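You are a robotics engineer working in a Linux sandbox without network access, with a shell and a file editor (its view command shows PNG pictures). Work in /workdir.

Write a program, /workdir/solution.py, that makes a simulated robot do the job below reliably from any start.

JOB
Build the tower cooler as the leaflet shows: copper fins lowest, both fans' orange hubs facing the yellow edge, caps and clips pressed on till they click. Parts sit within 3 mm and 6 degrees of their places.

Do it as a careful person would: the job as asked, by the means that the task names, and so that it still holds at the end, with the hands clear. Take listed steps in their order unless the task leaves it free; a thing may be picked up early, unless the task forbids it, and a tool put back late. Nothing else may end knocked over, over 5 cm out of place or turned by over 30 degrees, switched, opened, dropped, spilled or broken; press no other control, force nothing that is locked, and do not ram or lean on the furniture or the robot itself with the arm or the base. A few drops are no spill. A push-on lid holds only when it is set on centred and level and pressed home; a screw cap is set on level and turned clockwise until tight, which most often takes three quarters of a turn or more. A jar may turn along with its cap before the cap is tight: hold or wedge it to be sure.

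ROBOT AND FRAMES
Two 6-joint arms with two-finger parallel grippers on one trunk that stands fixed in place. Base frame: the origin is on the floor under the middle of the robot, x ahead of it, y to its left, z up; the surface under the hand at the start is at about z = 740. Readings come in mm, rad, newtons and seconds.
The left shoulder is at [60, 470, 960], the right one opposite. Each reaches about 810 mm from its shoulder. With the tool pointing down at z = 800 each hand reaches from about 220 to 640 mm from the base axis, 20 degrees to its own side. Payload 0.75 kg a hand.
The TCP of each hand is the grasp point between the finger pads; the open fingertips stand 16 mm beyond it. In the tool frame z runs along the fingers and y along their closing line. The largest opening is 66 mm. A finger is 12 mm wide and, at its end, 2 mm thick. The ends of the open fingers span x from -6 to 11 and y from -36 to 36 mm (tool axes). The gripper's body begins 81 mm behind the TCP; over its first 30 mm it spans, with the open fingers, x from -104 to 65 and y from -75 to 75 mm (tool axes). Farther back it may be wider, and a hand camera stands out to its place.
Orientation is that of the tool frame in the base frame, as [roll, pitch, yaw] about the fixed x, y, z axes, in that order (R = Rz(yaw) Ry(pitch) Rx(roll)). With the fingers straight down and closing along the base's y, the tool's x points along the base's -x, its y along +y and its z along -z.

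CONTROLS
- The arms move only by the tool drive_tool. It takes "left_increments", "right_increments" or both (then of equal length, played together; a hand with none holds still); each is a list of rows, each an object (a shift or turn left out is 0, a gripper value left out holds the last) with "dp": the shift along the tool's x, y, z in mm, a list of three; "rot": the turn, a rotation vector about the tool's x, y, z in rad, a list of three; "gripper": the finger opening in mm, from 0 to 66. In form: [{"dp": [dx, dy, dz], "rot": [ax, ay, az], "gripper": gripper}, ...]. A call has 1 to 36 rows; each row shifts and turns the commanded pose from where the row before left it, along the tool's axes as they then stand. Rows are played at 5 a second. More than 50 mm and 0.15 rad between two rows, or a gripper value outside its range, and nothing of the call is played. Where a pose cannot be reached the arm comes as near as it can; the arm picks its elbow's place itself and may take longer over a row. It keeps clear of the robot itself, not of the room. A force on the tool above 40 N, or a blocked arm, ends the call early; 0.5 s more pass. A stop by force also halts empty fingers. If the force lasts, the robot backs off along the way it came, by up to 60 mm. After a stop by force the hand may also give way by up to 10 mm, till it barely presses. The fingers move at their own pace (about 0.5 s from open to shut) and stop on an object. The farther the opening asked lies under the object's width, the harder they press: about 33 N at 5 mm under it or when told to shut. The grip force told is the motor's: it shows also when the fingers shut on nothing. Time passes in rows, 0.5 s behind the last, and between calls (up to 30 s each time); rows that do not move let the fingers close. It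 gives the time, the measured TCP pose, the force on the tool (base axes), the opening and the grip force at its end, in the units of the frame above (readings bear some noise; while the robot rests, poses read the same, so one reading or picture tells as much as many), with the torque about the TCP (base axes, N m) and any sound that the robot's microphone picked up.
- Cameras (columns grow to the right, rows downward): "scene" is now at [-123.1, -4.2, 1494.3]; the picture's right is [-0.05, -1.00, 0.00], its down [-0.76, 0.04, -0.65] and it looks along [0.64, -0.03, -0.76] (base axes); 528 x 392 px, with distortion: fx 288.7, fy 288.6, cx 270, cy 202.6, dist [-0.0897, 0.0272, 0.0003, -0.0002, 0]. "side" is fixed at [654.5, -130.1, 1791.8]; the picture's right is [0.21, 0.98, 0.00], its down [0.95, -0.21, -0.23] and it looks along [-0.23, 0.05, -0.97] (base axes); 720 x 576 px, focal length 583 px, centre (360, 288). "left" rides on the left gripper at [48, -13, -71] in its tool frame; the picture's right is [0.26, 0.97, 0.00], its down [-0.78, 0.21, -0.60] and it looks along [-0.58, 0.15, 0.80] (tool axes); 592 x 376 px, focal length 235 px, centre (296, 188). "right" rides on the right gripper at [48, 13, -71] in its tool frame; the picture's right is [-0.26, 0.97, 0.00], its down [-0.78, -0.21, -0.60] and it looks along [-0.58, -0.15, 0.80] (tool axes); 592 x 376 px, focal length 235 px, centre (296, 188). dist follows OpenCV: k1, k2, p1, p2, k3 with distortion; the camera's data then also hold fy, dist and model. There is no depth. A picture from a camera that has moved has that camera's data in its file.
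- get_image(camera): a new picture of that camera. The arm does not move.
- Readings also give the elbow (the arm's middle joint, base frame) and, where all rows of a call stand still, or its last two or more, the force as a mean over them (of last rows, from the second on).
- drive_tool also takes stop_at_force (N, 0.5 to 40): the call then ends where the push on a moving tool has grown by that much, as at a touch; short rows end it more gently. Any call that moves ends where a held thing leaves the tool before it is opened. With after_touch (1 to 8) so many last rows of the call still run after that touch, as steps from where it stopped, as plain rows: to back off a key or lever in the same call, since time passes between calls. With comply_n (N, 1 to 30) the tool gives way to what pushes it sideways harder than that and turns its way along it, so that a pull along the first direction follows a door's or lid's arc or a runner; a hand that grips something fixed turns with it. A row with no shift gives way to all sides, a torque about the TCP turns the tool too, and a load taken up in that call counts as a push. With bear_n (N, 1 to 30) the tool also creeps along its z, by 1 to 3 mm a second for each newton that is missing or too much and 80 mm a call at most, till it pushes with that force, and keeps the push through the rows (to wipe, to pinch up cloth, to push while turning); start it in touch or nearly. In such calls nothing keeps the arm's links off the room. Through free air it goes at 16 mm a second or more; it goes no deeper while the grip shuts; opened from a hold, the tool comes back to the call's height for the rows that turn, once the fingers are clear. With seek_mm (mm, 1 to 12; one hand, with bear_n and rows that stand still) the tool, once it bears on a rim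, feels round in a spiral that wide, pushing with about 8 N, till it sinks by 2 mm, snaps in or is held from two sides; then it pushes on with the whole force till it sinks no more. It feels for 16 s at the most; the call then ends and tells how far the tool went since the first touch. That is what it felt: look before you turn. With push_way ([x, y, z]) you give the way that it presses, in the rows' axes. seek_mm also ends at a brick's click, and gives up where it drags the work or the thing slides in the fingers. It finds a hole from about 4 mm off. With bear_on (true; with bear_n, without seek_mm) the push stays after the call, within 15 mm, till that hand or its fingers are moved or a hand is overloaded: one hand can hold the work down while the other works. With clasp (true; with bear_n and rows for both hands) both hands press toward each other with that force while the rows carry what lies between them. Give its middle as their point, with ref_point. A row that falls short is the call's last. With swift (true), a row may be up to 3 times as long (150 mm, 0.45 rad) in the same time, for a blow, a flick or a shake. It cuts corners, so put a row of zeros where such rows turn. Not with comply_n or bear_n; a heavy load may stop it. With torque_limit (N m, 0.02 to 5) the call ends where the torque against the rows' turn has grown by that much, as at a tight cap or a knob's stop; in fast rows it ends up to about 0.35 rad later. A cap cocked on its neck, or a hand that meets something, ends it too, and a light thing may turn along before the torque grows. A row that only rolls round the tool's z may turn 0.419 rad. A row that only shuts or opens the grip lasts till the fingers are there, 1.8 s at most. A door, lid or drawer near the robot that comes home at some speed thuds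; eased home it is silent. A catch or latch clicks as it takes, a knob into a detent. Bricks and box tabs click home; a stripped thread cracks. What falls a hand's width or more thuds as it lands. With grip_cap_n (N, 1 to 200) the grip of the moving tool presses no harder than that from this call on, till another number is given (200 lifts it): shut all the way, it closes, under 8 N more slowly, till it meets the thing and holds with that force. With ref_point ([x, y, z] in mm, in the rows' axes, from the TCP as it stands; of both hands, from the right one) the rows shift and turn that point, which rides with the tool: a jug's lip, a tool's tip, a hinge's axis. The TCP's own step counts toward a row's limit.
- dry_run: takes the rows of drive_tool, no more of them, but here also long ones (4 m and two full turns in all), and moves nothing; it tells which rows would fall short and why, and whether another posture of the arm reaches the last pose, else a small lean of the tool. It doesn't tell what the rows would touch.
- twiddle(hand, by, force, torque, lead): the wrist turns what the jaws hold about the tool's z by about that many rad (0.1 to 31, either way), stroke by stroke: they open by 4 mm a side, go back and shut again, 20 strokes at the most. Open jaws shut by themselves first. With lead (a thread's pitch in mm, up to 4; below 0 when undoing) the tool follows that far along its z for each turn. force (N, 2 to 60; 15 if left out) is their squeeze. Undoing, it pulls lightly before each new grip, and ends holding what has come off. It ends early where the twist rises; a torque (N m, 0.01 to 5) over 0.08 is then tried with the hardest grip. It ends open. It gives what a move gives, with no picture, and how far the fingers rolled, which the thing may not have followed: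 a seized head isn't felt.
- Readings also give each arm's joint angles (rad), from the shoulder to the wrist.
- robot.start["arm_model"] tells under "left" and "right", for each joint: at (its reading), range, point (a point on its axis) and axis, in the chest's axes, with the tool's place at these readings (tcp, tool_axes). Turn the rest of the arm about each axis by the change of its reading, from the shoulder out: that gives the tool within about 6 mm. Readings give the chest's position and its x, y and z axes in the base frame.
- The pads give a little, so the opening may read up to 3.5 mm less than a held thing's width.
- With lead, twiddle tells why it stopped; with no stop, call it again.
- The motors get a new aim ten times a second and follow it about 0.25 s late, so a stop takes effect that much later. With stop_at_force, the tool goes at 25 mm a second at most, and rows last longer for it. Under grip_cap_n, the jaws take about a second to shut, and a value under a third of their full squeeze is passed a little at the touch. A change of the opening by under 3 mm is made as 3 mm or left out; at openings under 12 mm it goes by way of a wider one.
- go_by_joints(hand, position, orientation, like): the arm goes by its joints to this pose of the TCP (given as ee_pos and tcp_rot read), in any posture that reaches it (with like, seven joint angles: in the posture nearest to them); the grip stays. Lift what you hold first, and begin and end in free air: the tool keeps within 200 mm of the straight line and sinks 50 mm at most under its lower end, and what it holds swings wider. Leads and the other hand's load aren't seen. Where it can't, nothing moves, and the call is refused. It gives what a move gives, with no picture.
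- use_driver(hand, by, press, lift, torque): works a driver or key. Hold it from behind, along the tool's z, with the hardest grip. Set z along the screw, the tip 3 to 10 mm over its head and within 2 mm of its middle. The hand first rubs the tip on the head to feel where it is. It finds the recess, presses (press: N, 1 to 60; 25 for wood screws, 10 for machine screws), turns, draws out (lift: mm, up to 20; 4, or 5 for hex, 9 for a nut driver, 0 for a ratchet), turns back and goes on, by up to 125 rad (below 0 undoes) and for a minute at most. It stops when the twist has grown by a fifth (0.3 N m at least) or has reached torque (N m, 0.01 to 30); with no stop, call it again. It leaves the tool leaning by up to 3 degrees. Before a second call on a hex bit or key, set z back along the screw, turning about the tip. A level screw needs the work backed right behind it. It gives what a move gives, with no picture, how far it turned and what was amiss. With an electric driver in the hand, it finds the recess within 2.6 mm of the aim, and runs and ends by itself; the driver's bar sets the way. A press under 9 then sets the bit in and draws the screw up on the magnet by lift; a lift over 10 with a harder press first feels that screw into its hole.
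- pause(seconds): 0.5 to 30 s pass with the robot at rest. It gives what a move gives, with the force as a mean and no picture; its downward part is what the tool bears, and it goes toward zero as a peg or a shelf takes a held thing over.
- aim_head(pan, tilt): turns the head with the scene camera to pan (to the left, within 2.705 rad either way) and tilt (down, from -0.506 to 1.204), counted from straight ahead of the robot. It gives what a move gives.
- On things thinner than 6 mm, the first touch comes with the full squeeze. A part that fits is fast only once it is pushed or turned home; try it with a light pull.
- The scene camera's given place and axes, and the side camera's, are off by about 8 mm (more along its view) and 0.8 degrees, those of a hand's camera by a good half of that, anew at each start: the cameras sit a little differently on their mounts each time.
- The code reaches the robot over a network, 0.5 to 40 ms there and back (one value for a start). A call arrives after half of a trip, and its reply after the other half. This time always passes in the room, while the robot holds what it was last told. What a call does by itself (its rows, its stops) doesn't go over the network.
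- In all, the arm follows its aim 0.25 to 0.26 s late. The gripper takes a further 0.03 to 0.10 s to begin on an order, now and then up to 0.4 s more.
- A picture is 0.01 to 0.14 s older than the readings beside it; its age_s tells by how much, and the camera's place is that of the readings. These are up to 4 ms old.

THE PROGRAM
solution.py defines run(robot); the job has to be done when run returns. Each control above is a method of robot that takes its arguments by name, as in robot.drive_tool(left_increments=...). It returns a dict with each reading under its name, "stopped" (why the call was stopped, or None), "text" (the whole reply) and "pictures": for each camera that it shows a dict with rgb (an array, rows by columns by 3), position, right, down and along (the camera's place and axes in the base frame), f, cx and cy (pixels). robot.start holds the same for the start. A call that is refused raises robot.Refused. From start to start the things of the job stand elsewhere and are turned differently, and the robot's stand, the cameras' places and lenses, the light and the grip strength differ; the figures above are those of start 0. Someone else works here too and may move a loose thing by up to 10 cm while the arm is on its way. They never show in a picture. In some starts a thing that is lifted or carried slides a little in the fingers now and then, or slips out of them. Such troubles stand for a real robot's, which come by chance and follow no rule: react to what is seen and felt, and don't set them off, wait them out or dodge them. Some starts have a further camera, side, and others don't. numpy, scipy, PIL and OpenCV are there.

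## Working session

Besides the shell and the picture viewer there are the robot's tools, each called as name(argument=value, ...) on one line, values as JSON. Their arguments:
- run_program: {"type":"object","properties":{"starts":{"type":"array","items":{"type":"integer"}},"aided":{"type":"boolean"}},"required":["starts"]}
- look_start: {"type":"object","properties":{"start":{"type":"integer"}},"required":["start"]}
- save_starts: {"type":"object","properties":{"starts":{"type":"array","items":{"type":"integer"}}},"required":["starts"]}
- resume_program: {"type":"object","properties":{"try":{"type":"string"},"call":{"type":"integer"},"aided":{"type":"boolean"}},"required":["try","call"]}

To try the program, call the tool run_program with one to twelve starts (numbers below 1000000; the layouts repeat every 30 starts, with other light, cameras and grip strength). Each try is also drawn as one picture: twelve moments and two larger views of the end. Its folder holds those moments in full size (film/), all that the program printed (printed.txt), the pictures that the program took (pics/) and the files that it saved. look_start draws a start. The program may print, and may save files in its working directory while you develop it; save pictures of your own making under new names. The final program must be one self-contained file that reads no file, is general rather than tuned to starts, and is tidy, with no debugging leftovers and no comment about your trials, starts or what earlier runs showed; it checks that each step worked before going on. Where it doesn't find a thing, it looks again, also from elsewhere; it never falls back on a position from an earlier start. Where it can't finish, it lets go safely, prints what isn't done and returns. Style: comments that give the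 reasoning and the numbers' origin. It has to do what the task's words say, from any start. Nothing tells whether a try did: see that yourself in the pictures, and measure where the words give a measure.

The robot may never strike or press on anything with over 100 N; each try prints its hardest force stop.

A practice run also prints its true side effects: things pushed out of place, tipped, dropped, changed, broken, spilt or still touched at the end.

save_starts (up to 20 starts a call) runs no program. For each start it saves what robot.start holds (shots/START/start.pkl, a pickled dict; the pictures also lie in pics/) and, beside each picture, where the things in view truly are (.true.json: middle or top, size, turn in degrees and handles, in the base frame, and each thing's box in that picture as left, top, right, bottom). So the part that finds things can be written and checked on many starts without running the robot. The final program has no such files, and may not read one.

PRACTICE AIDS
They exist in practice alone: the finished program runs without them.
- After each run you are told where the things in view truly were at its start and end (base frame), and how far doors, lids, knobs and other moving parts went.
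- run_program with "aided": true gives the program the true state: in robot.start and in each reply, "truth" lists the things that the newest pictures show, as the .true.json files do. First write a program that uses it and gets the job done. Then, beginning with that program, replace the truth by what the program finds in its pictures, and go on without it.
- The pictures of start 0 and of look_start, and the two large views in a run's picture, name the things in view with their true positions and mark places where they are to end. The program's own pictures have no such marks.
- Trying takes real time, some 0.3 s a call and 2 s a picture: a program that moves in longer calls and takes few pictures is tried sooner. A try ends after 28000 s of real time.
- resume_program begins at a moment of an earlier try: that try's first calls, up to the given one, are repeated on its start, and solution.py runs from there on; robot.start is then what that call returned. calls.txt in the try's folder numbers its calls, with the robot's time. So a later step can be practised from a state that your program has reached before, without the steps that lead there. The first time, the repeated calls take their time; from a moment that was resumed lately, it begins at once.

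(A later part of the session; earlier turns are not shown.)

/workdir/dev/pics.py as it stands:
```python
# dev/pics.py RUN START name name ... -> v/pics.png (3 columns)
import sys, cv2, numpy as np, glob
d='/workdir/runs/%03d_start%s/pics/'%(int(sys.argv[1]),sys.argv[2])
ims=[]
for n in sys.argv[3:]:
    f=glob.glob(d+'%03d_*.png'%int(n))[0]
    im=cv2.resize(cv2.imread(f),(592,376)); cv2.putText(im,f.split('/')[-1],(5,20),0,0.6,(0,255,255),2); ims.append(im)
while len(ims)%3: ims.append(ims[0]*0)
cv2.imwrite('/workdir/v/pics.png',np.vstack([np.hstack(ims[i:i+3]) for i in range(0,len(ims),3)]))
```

View /workdir/v/pics.png

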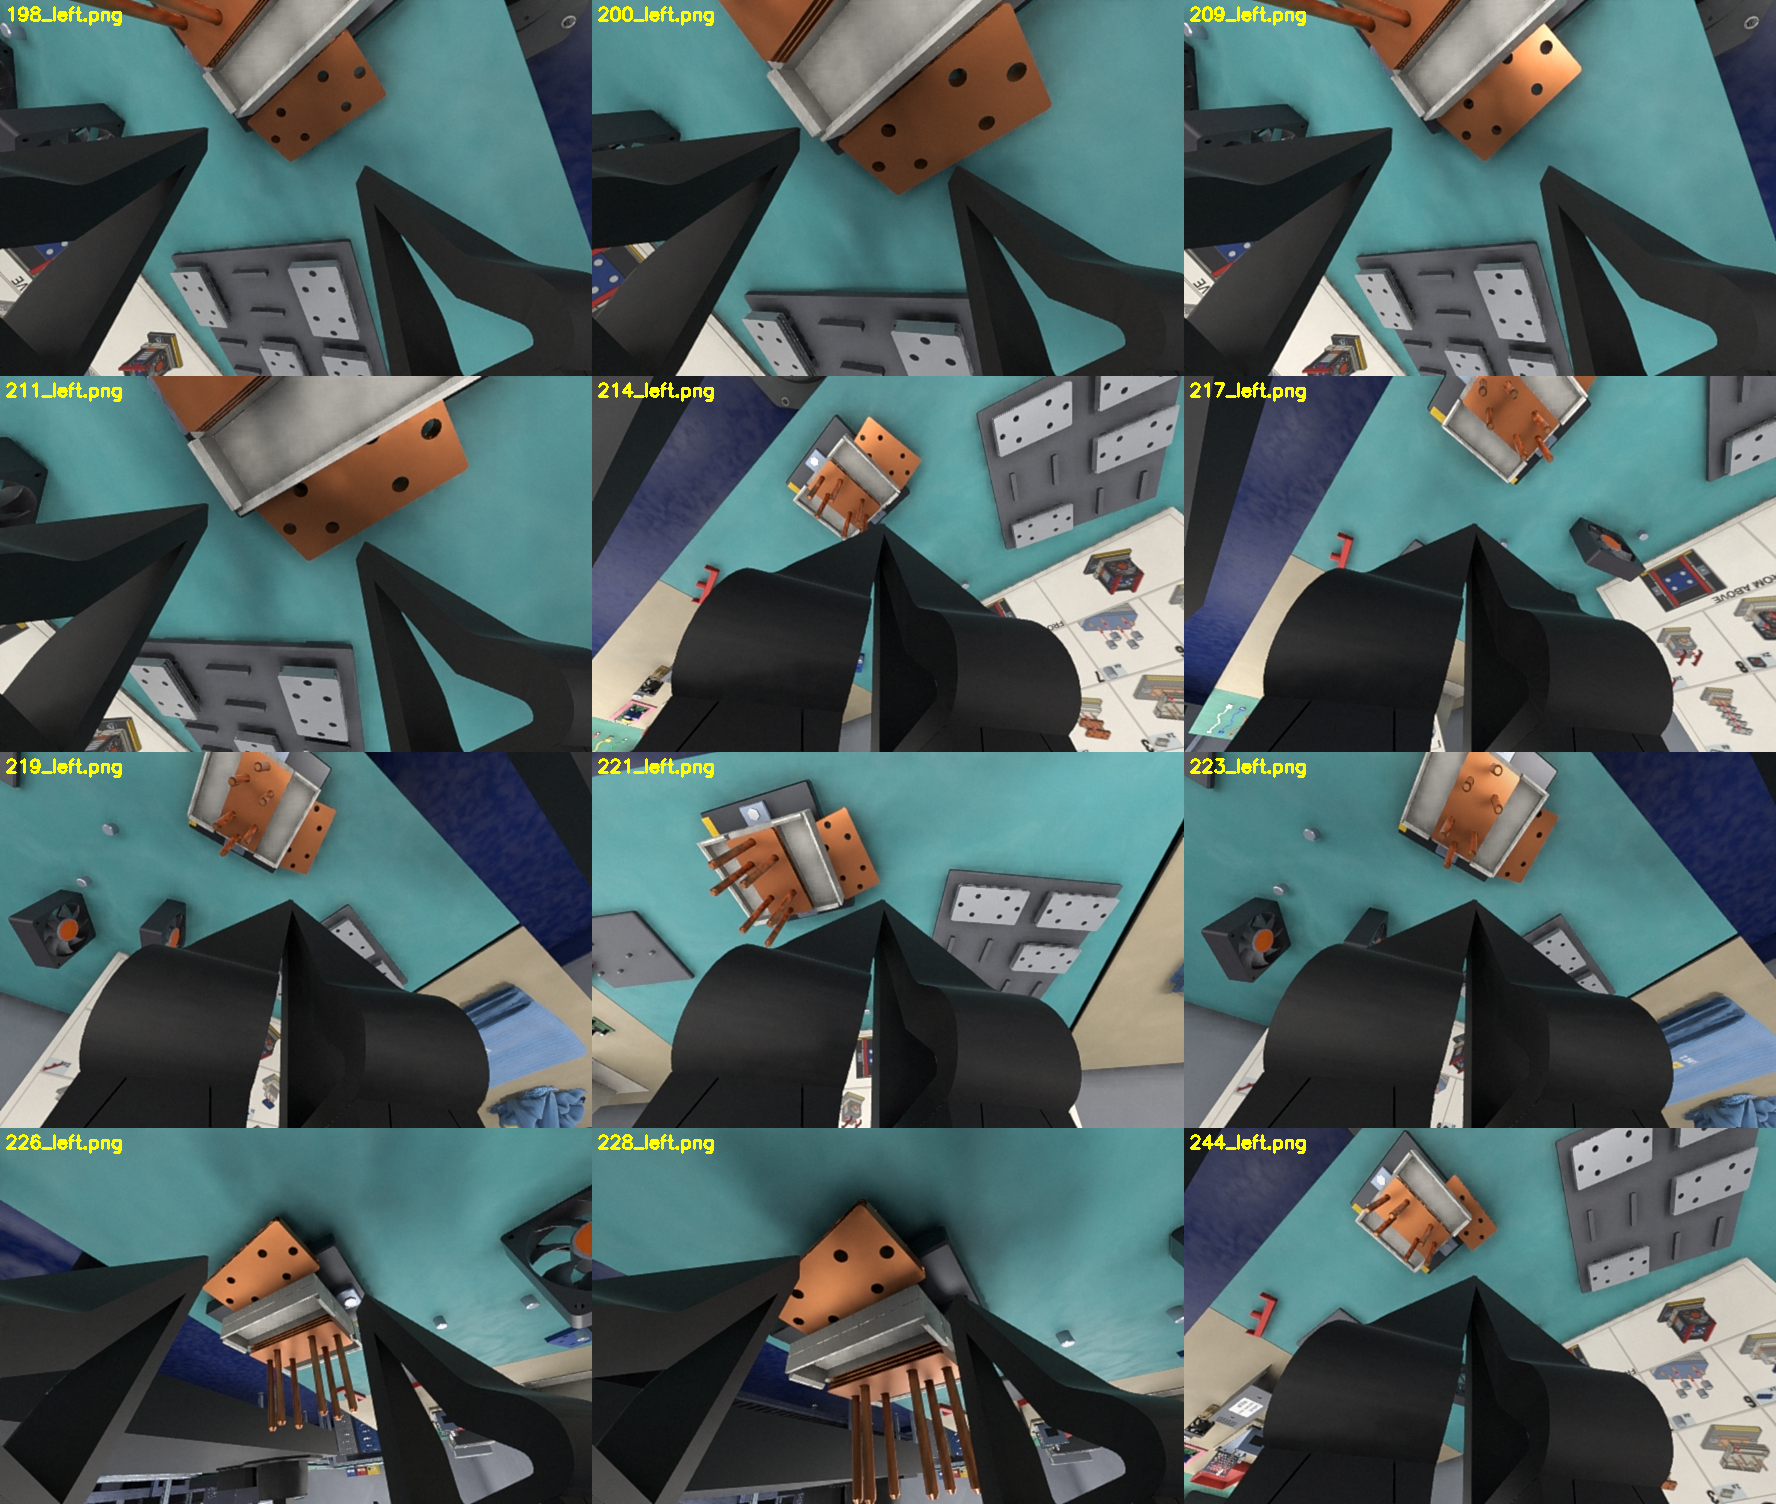

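```bash
cd /workdir && cat src/i_plan.py
```

```text
# ======================================================================================
# Planning: which hand takes a part, and how.  An upright tool is best.  Swinging the tips
# outward (pitch) gains up to 150 mm of reach; a grip askew turns the part as the fingers shut.
# ======================================================================================
TIP_HALF_WIDTH = 5.0
GENTLE = (0, 8, 15, 22, -10, -20)                       # degrees of pitch for putting a part on
ANY_PITCH = GENTLE + (29, 35, 40, 45, 50, 55, -30, -40)
STEEP = (45, 40, -40)                                   # the most that keeps the hand's body off the mat
ROLL = np.arange(0, 64, 9) * DEG                        # so far the hand turns with a part that it rolls up,
TIP_UP = np.array([73, 83, 93]) * DEG                   # and then it only draws the part's top along
Way = collections.namedtuple("Way", "cost part arm grip goal blockers")


class Hold:
    """A place to pinch a part: a frame with the fingertips at its origin, the closing line along
    y and the hand along z.  Only a `true` hold is good enough for putting the part on."""

    def __init__(self, frame, width, cost=0.0, skews=(0,), true=False, spare=14.0, beyond=0.0, circular=False):
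        self.frame, self.width, self.cost, self.skews, self.true = frame, width, cost, skews, true
        self.spare = spare          # how much wider the fingers open
        self.beyond = beyond        # how far pitched tips pass the place
        self.circular = circular    # whether every skew is as good as none


OVER_BAR = Hold(shift(z=17.5) @ turn(z=90 * DEG), 10, true=True)      # a clip from above


def holds(part):
    askew, lying = (0, 12, -12, 24, -24, 34, -34), turn(y=-90 * DEG)
    if part.kind == "core":     # low down, or a pull would tip it: the copper block, a tab, a pair of rods or one rod
        found = [Hold(shift(x, 0, z), 39, abs(x) / 3, spare=16) for x, z in ((0, 23), (12, 22), (-12, 22), (22, 21), (-22, 21), (30, 21), (-30, 21))]
        found += [Hold(shift(x, 0, 17.5), 23.6, 20, spare=16) for x in (-53, 53)]
        found += [Hold(shift(0, y, 36) @ turn(z=90 * DEG), 40, 20, spare=10, beyond=5) for y in (-12, 12)]
        return found + [Hold(shift(x, y, 34) @ turn(z=np.arctan2(y, x) + a * DEG), 6, 25, spare=9, beyond=5)
                        for x, y in PIPES + POSTS for a in (-70, -50, -25, 0, 25, 50, 70)]
    if part.kind == "fan":
        return [Hold(shift(x, 0, 72), 25, abs(x), askew + (46, -46), x == 0, 20) for x in (0, 15, -15, 28, -28)]
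    if part.kind == "cap":      # one on its side may lie against something, so it can be taken off its middle or by its ends
        return {0: [Hold(shift(z=4), 12, 0, range(-90, 90, 15), True, circular=True)],
                90: [Hold(shift(4.8, 0, 6) @ lying, 12, beyond=1.5)]
                + [Hold(shift(4.8, 0, z) @ lying, 12, 12, spare=8) for z in (2.5, 9.5)]
                + [Hold(shift(4.8, y, 6) @ lying @ turn(z=90 * DEG), 12.3, 20, spare=8) for y in (-3, 3)],
                180: [Hold(shift(z=8.3) @ turn(y=np.pi), 12, 0, range(0, 360, 20), circular=True)]}[tilt_of(part.pose)]
    if part.kind == "clip":
        if tilt_of(part.pose) == 0:
            return [OVER_BAR]
        across = lying @ turn(z=90 * DEG)       # the bar beside the socket, the bar with the socket, or the socket
        return ([Hold(shift(3, y, 19.35) @ across, 9.3, 5 + abs(abs(y) - 33), askew + (46, -46), True) for y in (-33, 33, -27, 27, -39, 39, -21, 21)]
                + [Hold(shift(3, 0, 12) @ across, 24, 0, askew[:3]), Hold(shift(3, 0, 6) @ lying, 12, 25, askew[:5]),
                   Hold(shift(2, 0, 2) @ lying, 12, 35, askew[:5])])
    floor = POCKET_FLOOR if part.kind == "cradle" else 0.0
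    found = [Hold(shift(x, 0, floor + 2), 44.1, abs(x), askew, abs(x) < 20) for x in (0, 12, -12, 27, -27)]
    if part.kind == "cradle":   # or one of its walls
        found += [Hold(shift(0, y, floor + 3), 3, 45, askew + (46, -46)) for y in (-49.5, 49.5)]
        found += [Hold(shift(x, y, floor + 3) @ turn(z=90 * DEG), 3.6, 55, askew[:3]) for x in (-42.3, 42.3) for y in (-35, 35)]
    return found


class Grip:
    """A hold with a turn of the hand.  `tool` is the hand's pose in the part's frame as the
    fingers shut, and `held` the part's pose in the tool frame afterwards."""

    def __init__(self, hold, flip, pitch=0.0, skew=0.0):
        self.hold, self.pitch, self.skew = hold, pitch, 0.0 if hold.circular else skew
        frame = hold.frame @ shift(hold.beyond * np.sign(pitch) * np.cos(flip), 0, TIP_HALF_WIDTH * abs(np.sin(pitch)))
        self.tool = frame @ pointing_down(flip + skew, pitch) @ shift(*-TIP)
        self.held = inv(frame @ pointing_down(flip, pitch) @ shift(*-TIP))
        self.opening = min(WIDEST, hold.width / np.cos(self.skew) + 2 * TIP_HALF_WIDTH * abs(np.tan(self.skew)) + hold.spare)


def grips(part, pitches, true):
    """(cost, grip), cheapest first."""
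    options = [(hold.cost + abs(pitch) * (1 + (pitch < 0) / 4) + 1.5 * abs(skew) * (not hold.circular), hold, flip, pitch, skew)
               for hold in holds(part) if hold.true or not true
               for skew in hold.skews if hold.circular or not true or abs(skew) <= 12
               for flip in (0, np.pi) for pitch in pitches]
    options.sort(key=lambda option: option[0])
    return ((cost, Grip(hold, flip, pitch * DEG, skew * DEG)) for cost, hold, flip, pitch, skew in options)


def posture_cost(arm, T):
    """A stretched arm or a wrist near its stops leaves little room for corrections."""
    q = arm.joints_for(T)
    return max(0.0, arm.stretch(T) - REACH + 25) / 3 + 2 * abs(q[5]) + 10 * max(0.0, abs(q[5]) - 2.3) + 3 * abs(q[3])


def can_work(arm, T, rise):
    """Whether the hand gets to a pose and straight up from it."""
    return arm.reaches(T, 6) and arm.reaches(shift(z=rise) @ T, 4) and abs(arm.joints_for(T)[5] - arm.joints_for(shift(z=rise) @ T)[5]) < 1


def ground_points(kind, pose):
    """Points about 12 mm apart under a part that lies square to the axes."""
    corners = corners_of(kind, pose)
    return lattice(*(np.linspace(a, b, int((b - a) / 12) + 2) for a, b in zip(corners.min(0)[:2], corners.max(0)[:2])), 0)


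def half_size(kind, pose):
    """A level frame on the mat under a part's middle, and the part's half length and half width in it."""
    frame = shift(*centre_of(kind, pose)[:2], TABLE) @ turn(z=heading(pose, level_axis(pose)))
    return frame, np.abs(carry(inv(frame), corners_of(kind, pose))).max(0) * (1, 1, 0)


def pushed(kind, pose, point, stroke):
    """Where a part ends if a point of it is pushed along.  The friction under it is taken to act
    on a ring at the mean distance of its underside from its middle."""
    frame, half = half_size(kind, pose)
    centre, spread, move = frame[:3, 3], half @ half / 3.5, np.eye(4)
    for _ in range(8):
        pivot = carry(move, centre)
        lever = np.cross(UP, carry(move, point) - pivot)
        spin = lever @ stroke / 8 / (spread + lever @ lever)
        move = shift(*pivot + stroke / 8 - spin * lever) @ turn(z=spin) @ shift(*-pivot) @ move
    return move @ pose


def lies_on(upper, lower):
    """Whether lifting one part would disturb another.  Between two that only touch, a small
    or a higher one counts as the upper."""
    def rank(part):
        return part.kind in ("cap", "clip"), middle(part)[2]

    if "core" in (upper.kind, lower.kind) or norm(upper.pose[:3, 3] - lower.pose[:3, 3]) > 130 or rank(upper) <= rank(lower):
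        return False
    points = carry(upper.pose, SHAPES[upper.kind].edges[:, :3])
    return any(SHAPES[lower.kind].depth(carry(inv(lower.pose), points - rise * UP)).max() > 0 for rise in (4, 10, 20))


class Planner(Bench):
    def in_the_way(self, T, opening, but=None, margin=2.0, under=()):
        """The parts that the hand would touch on coming down to pose T; None if it would touch the bench
        or (beyond doubt, on a grid this coarse) a prop, or if its body would come low over things that are not known."""
        points, body = carry(T, hand_points(opening)), carry(T, HAND_BODY)
        unknown = ~self.mat[cells(body[body[:, 2] < TABLE + 26])]
        if (points[:, 2].min() < TABLE - 1.5 or self.leeway_of(points) < margin - 5
                or body[:, 2].min() < TABLE + 9 or unknown.sum() > 0.1 * len(unknown)):
            return None
        touched = []
        for part in self.standing(but):
            near = points[(norm(points[:, :2] - part.pose[:2, 3], axis=1) < 95) & (points[:, 2] < CRUISE)]
            near = np.vstack([near + rise * UP for rise in (0, 5, 12)])
            most = 1.0 if part in under else -margin
            if len(near) and (self.shape_of(part).depth(carry(inv(part.pose), near)).max() > most
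                              or (part is self.core and rod_depth(inv(part.pose) @ T, opening) > most)):
                touched.append(part)
        return touched

    def hiding(self, arm, cap, T):
        """The parts that hide a cap from the camera while the hand comes down to pose T."""
        eyes = [(pose @ arm.mount)[:3, 3] for pose in (T @ shift(15, 0, -70), shift(z=20) @ T)]
        return {p for p in self.standing(cap) for eye in eyes if norm((p.pose - cap.pose)[:2, 3]) < 130
                and self.shape_of(p).hides(carry(inv(p.pose), eye), carry(inv(p.pose), middle(cap)[None]), 3)[0]}

    def lying_on(self, part):
        return [p for p in self.loose if p is not part and lies_on(p, part)]

    def picks(self, arm, part, pitches=ANY_PITCH, true=False, limit=14):
        """The arm's cheapest ways to take a part: (cost, grip, parts to clear away first)."""
        found, shape = [], self.shape_of(part)
        if norm(part.pose[:2, 3] - arm.shoulder[:2]) > REACH + HAND:
            return found
        under = [p for p in self.loose if p is not part and lies_on(part, p)] + [self.core] * int(part.pose[2, 3] > TABLE + 20)
        fixed = {self.core, *under, *self.stuck}
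        for cost, grip in grips(part, pitches, true):
            T = part.pose @ grip.tool
            if (not can_work(arm, T, 25) or shape.depth(carry(grip.tool, hand_points(grip.opening))).max() > -1.0
                    or (part is self.core and not clears_rods(grip.tool, grip.opening))):
                continue
            blockers = self.in_the_way(T, grip.opening, part, under=under)
            if blockers is not None and not fixed & set(blockers):
                hiding = self.hiding(arm, part, T) if part.kind == "cap" else set()
                blockers += [p for p in self.loose if p in hiding - fixed and p not in blockers]
                failures = sum(norm(offset(tool, grip.tool) * (1, 1, 1, 20, 20, 20)) < 8 for tool in part.failed)
                crowding = max(10 - self.leeway_of(carry(T, finger_points(grip.opening))), 0)
                found.append((cost + posture_cost(arm, T) + 80 * len(hiding.union(blockers)) + 25 * failures + 8 * crowding, grip, blockers))
                limit -= not (blockers or crowding)
                if not limit:
                    break
        return sorted(found, key=lambda pick: pick[0])

    def best_goal(self, arm, held, width, goals, rise, part=None, bound=np.inf):
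        """Of the goals (cost, pose), cheapest first, the best for a part held this way: (cost, pose)."""
        best, tool = (bound, None), inv(held)
        for cost, goal in goals:
            T = goal @ tool
            if cost >= best[0]:
                break
            if T[2, 2] < -0.55 and can_work(arm, T, rise) and cost + posture_cost(arm, T) < best[0]:
                on_tower = norm((goal - self.core.pose)[:2, 3]) < 45      # where room is tight, but the camera aims the hand
                if self.in_the_way(T, width + 6, part, 0.3 if on_tower else 3) == []:
                    best = cost + posture_cost(arm, T), goal
        return best

    def plan(self, part, goals, rise, pitches=ANY_PITCH, true=False):
        """The cheapest way to bring a part to one of the goals, or None."""
        best, way = np.inf, None
        for arm in self.arms:
            for cost, grip, blockers in self.picks(arm, part, pitches, true, np.inf if true else 14):
                more, goal = self.best_goal(arm, grip.held, grip.hold.width, goals, rise, part, best - cost)
                if goal is not None:
                    best, way = cost + more, Way(cost + more, part, arm, grip, goal, blockers)
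        return way

    def brushed(self, arm, part, start, end, in_hole=False):
        """The other parts that the shut hand would touch while it pushes a part; None if it cannot make that push."""
        if not (can_work(arm, start, 25) and arm.reaches(end, 3)):
            return None
        touched = set()
        for share in (0, 1, 0.5, 0.25, 0.75):
            near = self.in_the_way(start + share * (end - start), 0, part if share or in_hole else None)
            if near is None or part in near or self.core in near:
                return None
            touched.update(near)
        return list(touched)

    def best_push(self, arm, part, cost_at, height=2.0):
        """The push, this high above the mat, that lowers cost_at(the part's pose) most; or None.  The fingertips' lower
        corner goes beside the part, behind a clip's bar, or into a hole.  In place of a grip, this way has the hand's two poses."""
        frame, half = half_size(part.kind, part.pose)
        inward, room = unit((arm.shoulder - frame[:3, 3]) * (1, 1, 0)), self.room([part])
        normals = np.array([(1, 0, 0), (0, 1, 0), (-1, 0, 0), (0, -1, 0)])
        contacts = [(carry(frame, (normal + along * np.cross(UP, normal)) * half + height * UP), -frame[:3, :3] @ normal, (9, 15))
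                    for normal in normals for along in (-0.8, 0, 0.8)]
        if part.kind == "clip":
            contacts += [(carry(part.pose, (0, y, 19)) * (1, 1, 0) + (TABLE + 5) * UP, inward, (15, 19)) for y in (-36, -26, -16, 16, 26, 36)]
        elif part.kind not in ("fan", "cap") and not part.awkward:
            deck = CRADLE_DECK if part.kind == "cradle" else PLATE
            contacts += [(carry(part.pose, (x, y, deck - 3.5)), way, (0,)) for way in (inward, *normals @ frame[:3, :3].T) for x, y in PIPES + POSTS]
        best = Way(cost_at(part.pose) - 4, *[None] * 5)
        for (point, way, backs), stroke in itertools.product(contacts, (70, 50, 30, 15)):
            pose = pushed(part.kind, part.pose, point, stroke * way)
            cost = cost_at(pose) if room[cells(corners_of(part.kind, pose))].min() > 3 else np.inf
            for back, pitch in itertools.product(backs, np.array((0, 29, 35, 40, 44, 48)) * DEG):
                facing = -inward if back else -way      # in a hole, the corner holds only if it is drawn toward the hand
                T = pointing_down(np.arctan2(facing[1], facing[0]), pitch) @ shift(*-TIP - (TIP_HALF_WIDTH, 0, 0))
                start, end = shift(*point - back * way) @ T, shift(*point + stroke * way) @ T
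                near = self.brushed(arm, part, start, end, not back) if cost < best.cost and (back or pitch) else None
                if near is not None:
                    more = sum(40 if other.kind == "fan" else 5 for other in near)      # a fan falls easily
                    best = min(best, Way(cost + more, part, arm, (start, end), pose, near), key=lambda option: option.cost)
        return best if best.part and corners_of(part.kind, part.pose)[:, 2].min() < TABLE + 4 else None

    def push_into_reach(self, part):
        """The push that does most to bring a grip within reach, or None."""
        arm, tools = self.nearest_arm(middle(part)), [Grip(hold, flip, 45 * DEG).tool for hold in holds(part) for flip in (0, np.pi)]
        return self.best_push(arm, part, lambda pose: min(arm.stretch(pose @ tool) for tool in tools) + norm(centre_of(part.kind, pose) - arm.shoulder) / 2)

    def push_clear(self, part):
        """The push that does most to get a part away from the others, and nearer if it is far; or None."""
        room = self.room([part])

        def cost_at(pose):
            far = min(norm(pose[:2, 3] - arm.shoulder[:2]) for arm in self.arms) - 560
            return max(far, 0) / 3 - 3 * min(room[cells(corners_of(part.kind, pose))].min(), 25)

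        return min(filter(None, (self.best_push(arm, part, cost_at) for arm in self.arms)), key=lambda way: way.cost, default=None)

    def best_roll(self, part, pose, room):
        """The best way to roll a part that lies flat at this pose up onto an edge, or None.  In place of
        a grip, it has the frame of that edge and the hand's poses in it."""
        (frame, half), top = half_size(part.kind, pose), corners_of(part.kind, pose)[:, 2].max()
        thickness, ways = 25 if part.kind == "fan" else 22, []
        for quarter, flip, pitch, arm in itertools.product(range(4), (0, np.pi), (0, 12, 24, 35, -15), self.arms):
            width, length = np.roll(half[:2], quarter)
            edge = shift(z=top - thickness - TABLE) @ frame @ turn(z=quarter * np.pi / 2) @ shift(y=-length)
            # One fingertip goes 8 mm down the side, and the other as far across the top as it can.
            hand = shift(0, -31.5, TIP_HALF_WIDTH * abs(np.sin(pitch * DEG))) @ pointing_down(flip, pitch * DEG) @ shift(*-TIP)
            hands = [turn(x=angle) @ shift(0, 2 * length, thickness - 8) @ turn(x=-7.3 * DEG - max(angle - ROLL[-1], 0)) @ hand
                     for angle in (*ROLL, *TIP_UP)]
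            poses = [edge @ T for T in hands]
            if (can_work(arm, poses[0], 35) and all(arm.reaches(T, 10) for T in poses)
                    and np.abs(np.diff([arm.joints_for(T) for T in poses], axis=0)).max() < 0.6):
                near = [self.in_the_way(T, WIDEST, part) for T in poses]
                landing = room[cells(carry(edge, lattice(np.linspace(-width, width, 5), (-10, -20, -32), 0)))].min()
                if None not in near and self.core not in sum(near, []) and landing > 0:
                    near, failures = list(set(sum(near, []))), sum(norm(offset(T, poses[0])) < 15 for T in part.failed)
                    cost = abs(pitch) + length + max(posture_cost(arm, T) for T in poses) + 80 * len(near) + 25 * failures
                    ways.append(Way(cost, part, arm, (edge, hands), None, near))
        return min(ways, key=lambda way: way.cost, default=None)

    def push_to_roll(self, part):
        """The push that does most to bring a part that lies flat to where it can be rolled, or None.
        That takes some room, and a place within 480 mm of a shoulder."""
        room, stretch = self.room([part]), np.min([norm((BENCH - arm.shoulder)[:, :2], axis=1) for arm in self.arms], axis=0)
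        drawbacks = np.maximum(stretch - 480, 0) + np.maximum(330 - BENCH[:, 0], 0) + 3 * np.maximum(85 - room.ravel(), 0)

        def cost_at(pose):
            roll = self.best_roll(part, pose, room)
            return roll.cost if roll else 300 + (drawbacks + norm((BENCH - centre_of(part.kind, pose))[:, :2], axis=1) / 2).min()

        return min(filter(None, (self.best_push(arm, part, cost_at, 15) for arm in self.arms)), key=lambda way: way.cost, default=None)

    def best_shove(self, part):
        """The best push that knocks a part over the right way or off what it leans on, or None.
        Its grip is as with best_push."""
        points, room, ways = carry(part.pose, SHAPES[part.kind].edges[:, :3]), self.room([part]), []
        top, face = points[:, 2].max() - 7, part.pose[:3, {"fan": 1, "clip": 0}.get(part.kind, 2)]
        # Near its top is best, but there the tower may be in the way.
        for height, angle in itertools.product((top, min(top, middle(part)[2])), np.arange(0, 360, 30) * DEG):
            way, layer = np.array([np.cos(angle), np.sin(angle), 0]), points[np.abs(points[:, 2] - height) < 7]
            before, after = (np.array([self.tower.depth(carry(inv(self.core.pose), P)).max(), -self.leeway_of(P)]) for P in (points, points + 25 * way))
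            if (after > np.maximum(before, 0) + 3).any():       # it would be jammed against the tower, or shift a prop
                continue
            stroke = 30 - ((layer - layer.mean(0)) @ way).min()
            point = np.r_[layer.mean(0)[:2], height] + (30 - stroke) * way
            # A cradle has to fall onto its underside.
            falls = -face @ way if part.kind == "cradle" and face[2] > -0.5 else abs(face @ way)
            there = middle(part) + 60 * way
            cost = (4 * (top - height) - 200 * falls - 2 * min(room[cells(there)], 70) + 4 * max(self.brink - there[0], 0)
                    + min(norm((there - arm.shoulder)[:2]) for arm in self.arms) / 3)
            for arm, pitch, yaw in itertools.product(self.arms, np.array((0, 20, 35, 45, -25)) * DEG, (0, -1.3, 1.3)):
                T = pointing_down(np.arctan2(*(point - arm.shoulder)[1::-1]) + yaw, pitch) @ shift(*-TIP)
                start, end = shift(*point - 16 * way) @ T, shift(*point + stroke * way) @ T
                near = self.brushed(arm, part, start, end)
                if near is not None:
                    failures = sum(norm((T - start)[:3, 3]) < 20 for T in part.failed)
                    ways.append(Way(cost + 30 * abs(pitch) + 10 * abs(yaw) + 80 * (len(near) + failures), part, arm, (start, end),
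                                    shift(*40 * way) @ part.pose, near))
        return min(ways, key=lambda way: way.cost, default=None)

    # ---- room on the mat
    def room(self, but=(), reserved=NOWHERE):
        """For each cell, the distance to the nearest thing, if the parts in `but` were gone."""
        bare = self.mat.copy()
        for part in but:
            bare |= footprint(part.kind, part.pose, 12 if part.kind in ("fan", "core") else 8) & ~self.props
        for part in self.standing():
            if part not in but:
                bare &= ~footprint(part.kind, part.pose, 12 if part.kind in ("fan", "core") else 0)
        return depth_in(bare & ~reserved)

    def spots(self, part, rest, reserved=NOWHERE):
        """All (cost, pose) at which a part can rest on bare mat; it is better with room around it, near by, and off the brink."""
        outline, room, found = ground_points(part.kind, rest), self.room(reserved=reserved), []
        places = lattice(np.arange(270, 620, 10), np.arange(-450, 300, 10), 0)
        drawbacks = norm(places[:, :2] - part.pose[:2, 3], axis=1) / 50 + np.maximum(self.brink - places[:, 0], 0) / 2
        for yaw in np.arange(0, 360, 20) * DEG:
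            spare, pose = room[cells(places[:, None] + carry(turn(z=yaw), outline))].min(1), turn(z=yaw) @ rest
            costs = 2 * np.maximum(22 - spare, 0) + drawbacks
            found += [(cost, shift(*place) @ pose) for cost, place in zip(costs[spare >= 8], places[spare >= 8])]
        return found

    def handy_spots(self, part, rest, reserved=NOWHERE, arm=None):
        """The best of those spots that an upright hand (the right one, if none is named) reaches easily."""
        shoulder = (arm or self.arms[1]).shoulder[:2]
        spots = [(cost + max(norm(pose[:2, 3] - shoulder) - 500, 0) / 3, pose) for cost, pose in self.spots(part, rest, reserved)]
        return sorted(spots, key=lambda spot: spot[0])[:900]

    def plan_relay(self, part, finals):
        """The cheapest way to set a part down where one of these (cost, arm, grip) can take it, or None.  At times only a few
        dozen spots suit both arms, so none is left out; they are tried in the order of what they cost at the least."""
        spots = self.spots(part, on_mat(part.kind, tilt_of(part.pose)))
        firsts = [(arm, *pick) for arm in self.arms for pick in self.picks(arm, part, limit=60)]
        if not (spots and firsts):
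            return None
        costs, poses = map(np.array, zip(*spots))
        costs += np.maximum(norm(poses[:, :2, 3] - self.nearest_arm(middle(part)).shoulder[:2], axis=1) - 540, 0) / 5

        def strain(arm, tool):
            stretch = norm((poses @ tool @ (0, 0, -HAND, 1))[:, :3] - arm.shoulder, axis=1)
            return np.where(stretch < REACH - 6, np.maximum(stretch - REACH + 40, 0) / 2, np.inf)

        def onward(k):
            for j in np.argsort(taking[k])[:np.isfinite(taking[k]).sum()]:
                _, arm, grip = finals[j]
                T = poses[k] @ grip.tool
                if arm.reaches(T, 20) and self.in_the_way(T, grip.opening, part, 5) == []:
                    return taking[k, j] + posture_cost(arm, T)
            return np.inf

        bringing = np.transpose([cost + strain(arm, inv(grip.held)) for arm, cost, grip, _ in firsts])
        taking = np.transpose([cost + strain(arm, grip.tool) for cost, arm, grip in finals])
        least, best, way = costs + bringing.min(1) + taking.min(1), np.inf, None
        for k in np.argsort(least):
            if least[k] + 12 >= best:       # two postures seldom cost less than that
                break
            totals = costs[k] + onward(k) + bringing[k]
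            for j in np.argsort(totals)[:np.sum(totals < best)]:
                arm, _, grip, blockers = firsts[j]
                cost, goal = self.best_goal(arm, grip.held, grip.hold.width, [(totals[j], poses[k])], 25, part, best)
                if goal is not None:
                    best, way = cost, Way(cost, part, arm, grip, goal, blockers)
        return way
```

```bash
cd /workdir && python dev/pics.py 093 348 247 249 251 253 255 258 260 262 290; sed -n 1,64p src/c_parts.py | cut -c1-170
```

```text
# ======================================================================================
# The parts.  Sizes were measured with the hand cameras.  Each origin is the middle of the
# underside; x is the plates' long way, and the yellow edge and the hubs face -y.
# ======================================================================================
PIPES = [(-17.0, -12.0), (17.0, -12.0), (-17.0, 12.0), (17.0, 12.0)]   # these take the caps
POSTS = [(-34.0, 0.0), (34.0, 0.0)]                                    # these take the clips
ROD_TOP = 112.0
BLOCK_TOP = 28.0        # the cradle sits on the core's copper block
CRADLE_DECK = 16.0      # the fin packs sit on the cradle's deck
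POCKET_FLOOR = 9.0
POCKET_DEPTH = 13.0
POCKET_Y = 35.0
PLATE = 8.0             # thickness of a fin pack and of the cover
LAYER = 8.45            # and their distance in the stack
STACK_TOP = BLOCK_TOP + CRADLE_DECK + 6 * LAYER + PLATE
SOCKET_SEAT = ROD_TOP - 8       # a rod goes 8 mm deep into a cap or a clip
PACKS = ("copper", "aluminium")
PLATES = PACKS + ("cover",)
FAN_FACE = shift(z=40) @ turn(x=90 * DEG)


def drilled(shape, z, face=np.eye(4)):
    for x, y in PIPES + POSTS:
        shape.mark(circle(x, y, 3.25, 12), z, face, 1.3)
    return shape


def core_shape():
    s = Shape(3.0).prism(rectangle(-64.8, 64.8, -55.1, 55.1), 0, 15.6, weights=(0.4, 0.4, 1))
    s.mark(rectangle(-60.4, 60.4, -55.3, -47.7), 16.1)
    s.prism(rectangle(-39.6, 39.6, -19.3, 19.3), 15.6, 28.3, weights=(0.3, 0.3, 1))
    for x0, x1 in ((-59.8, -41), (41, 59.8)):
        s.prism(rectangle(x0, x1, -11.8, 11.8), 15.6, 23.3, weights=(0, 0, 0.6))
    for x, y in PIPES + POSTS:
        s.prism(circle(x, y, 2.95, 12), 28.3, ROD_TOP - 2.2, weights=(0.5, 1, 0))
        s.prism(circle(x, y, 2.95, 12), ROD_TOP - 2.2, ROD_TOP, circle(x, y, 1.7, 12))
    return s


def cradle_shape():
    s = Shape(3.0).prism(rectangle(-44.1, 44.1, -51, 51), 0, POCKET_FLOOR, weights=(0.6, 0.6, 0))
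    s.prism(rectangle(-44.1, 44.1, -22.1, 22.1, 2.2), POCKET_FLOOR, CRADLE_DECK, weights=(0.3, 0, 1))
    for flip in (np.eye(4), turn(z=np.pi)):
        for wall, rim in (((-44.1, 44.1, 48.1, 51), (-44.1, 44.1, 49.6, 51)),
                          ((40.5, 44.1, 24.8, 48.1), (42.5, 44.1, 24.8, 48.1)),
                          ((-44.1, -40.5, 24.8, 48.1), (-44.1, -42.5, 24.8, 48.1))):
            s.prism(rectangle(*wall), POCKET_FLOOR, 17.5, frame=flip, weights=(0, 0, 0))
            s.prism(rectangle(*wall), 17.5, 22, rectangle(*rim), flip, weights=(0.3, 0, 0.3))
    return drilled(s, CRADLE_DECK)


def plate_shape(corner):
    s = Shape().prism(rectangle(-40.05, 40.05, -22.05, 22.05, corner), 0, PLATE, weights=(0.5, 0.3, 1))
    return drilled(drilled(s, PLATE), 0, turn(x=np.pi))


def fan_shape():
    """From above only the short edges tell where a fan is along its length, so they count more."""
    s = Shape().prism(rectangle(-40, 40, -40, 40, 4), -12.5, 12.5, frame=FAN_FACE, weights=(1, 3, 1))
    for face in (FAN_FACE, FAN_FACE @ turn(y=np.pi)):
        s.mark(circle(0, 0, 38, 40), 12.5, face, 0.5)
    return s.mark(circle(0, 0, 13, 24), 12.5, FAN_FACE)
```

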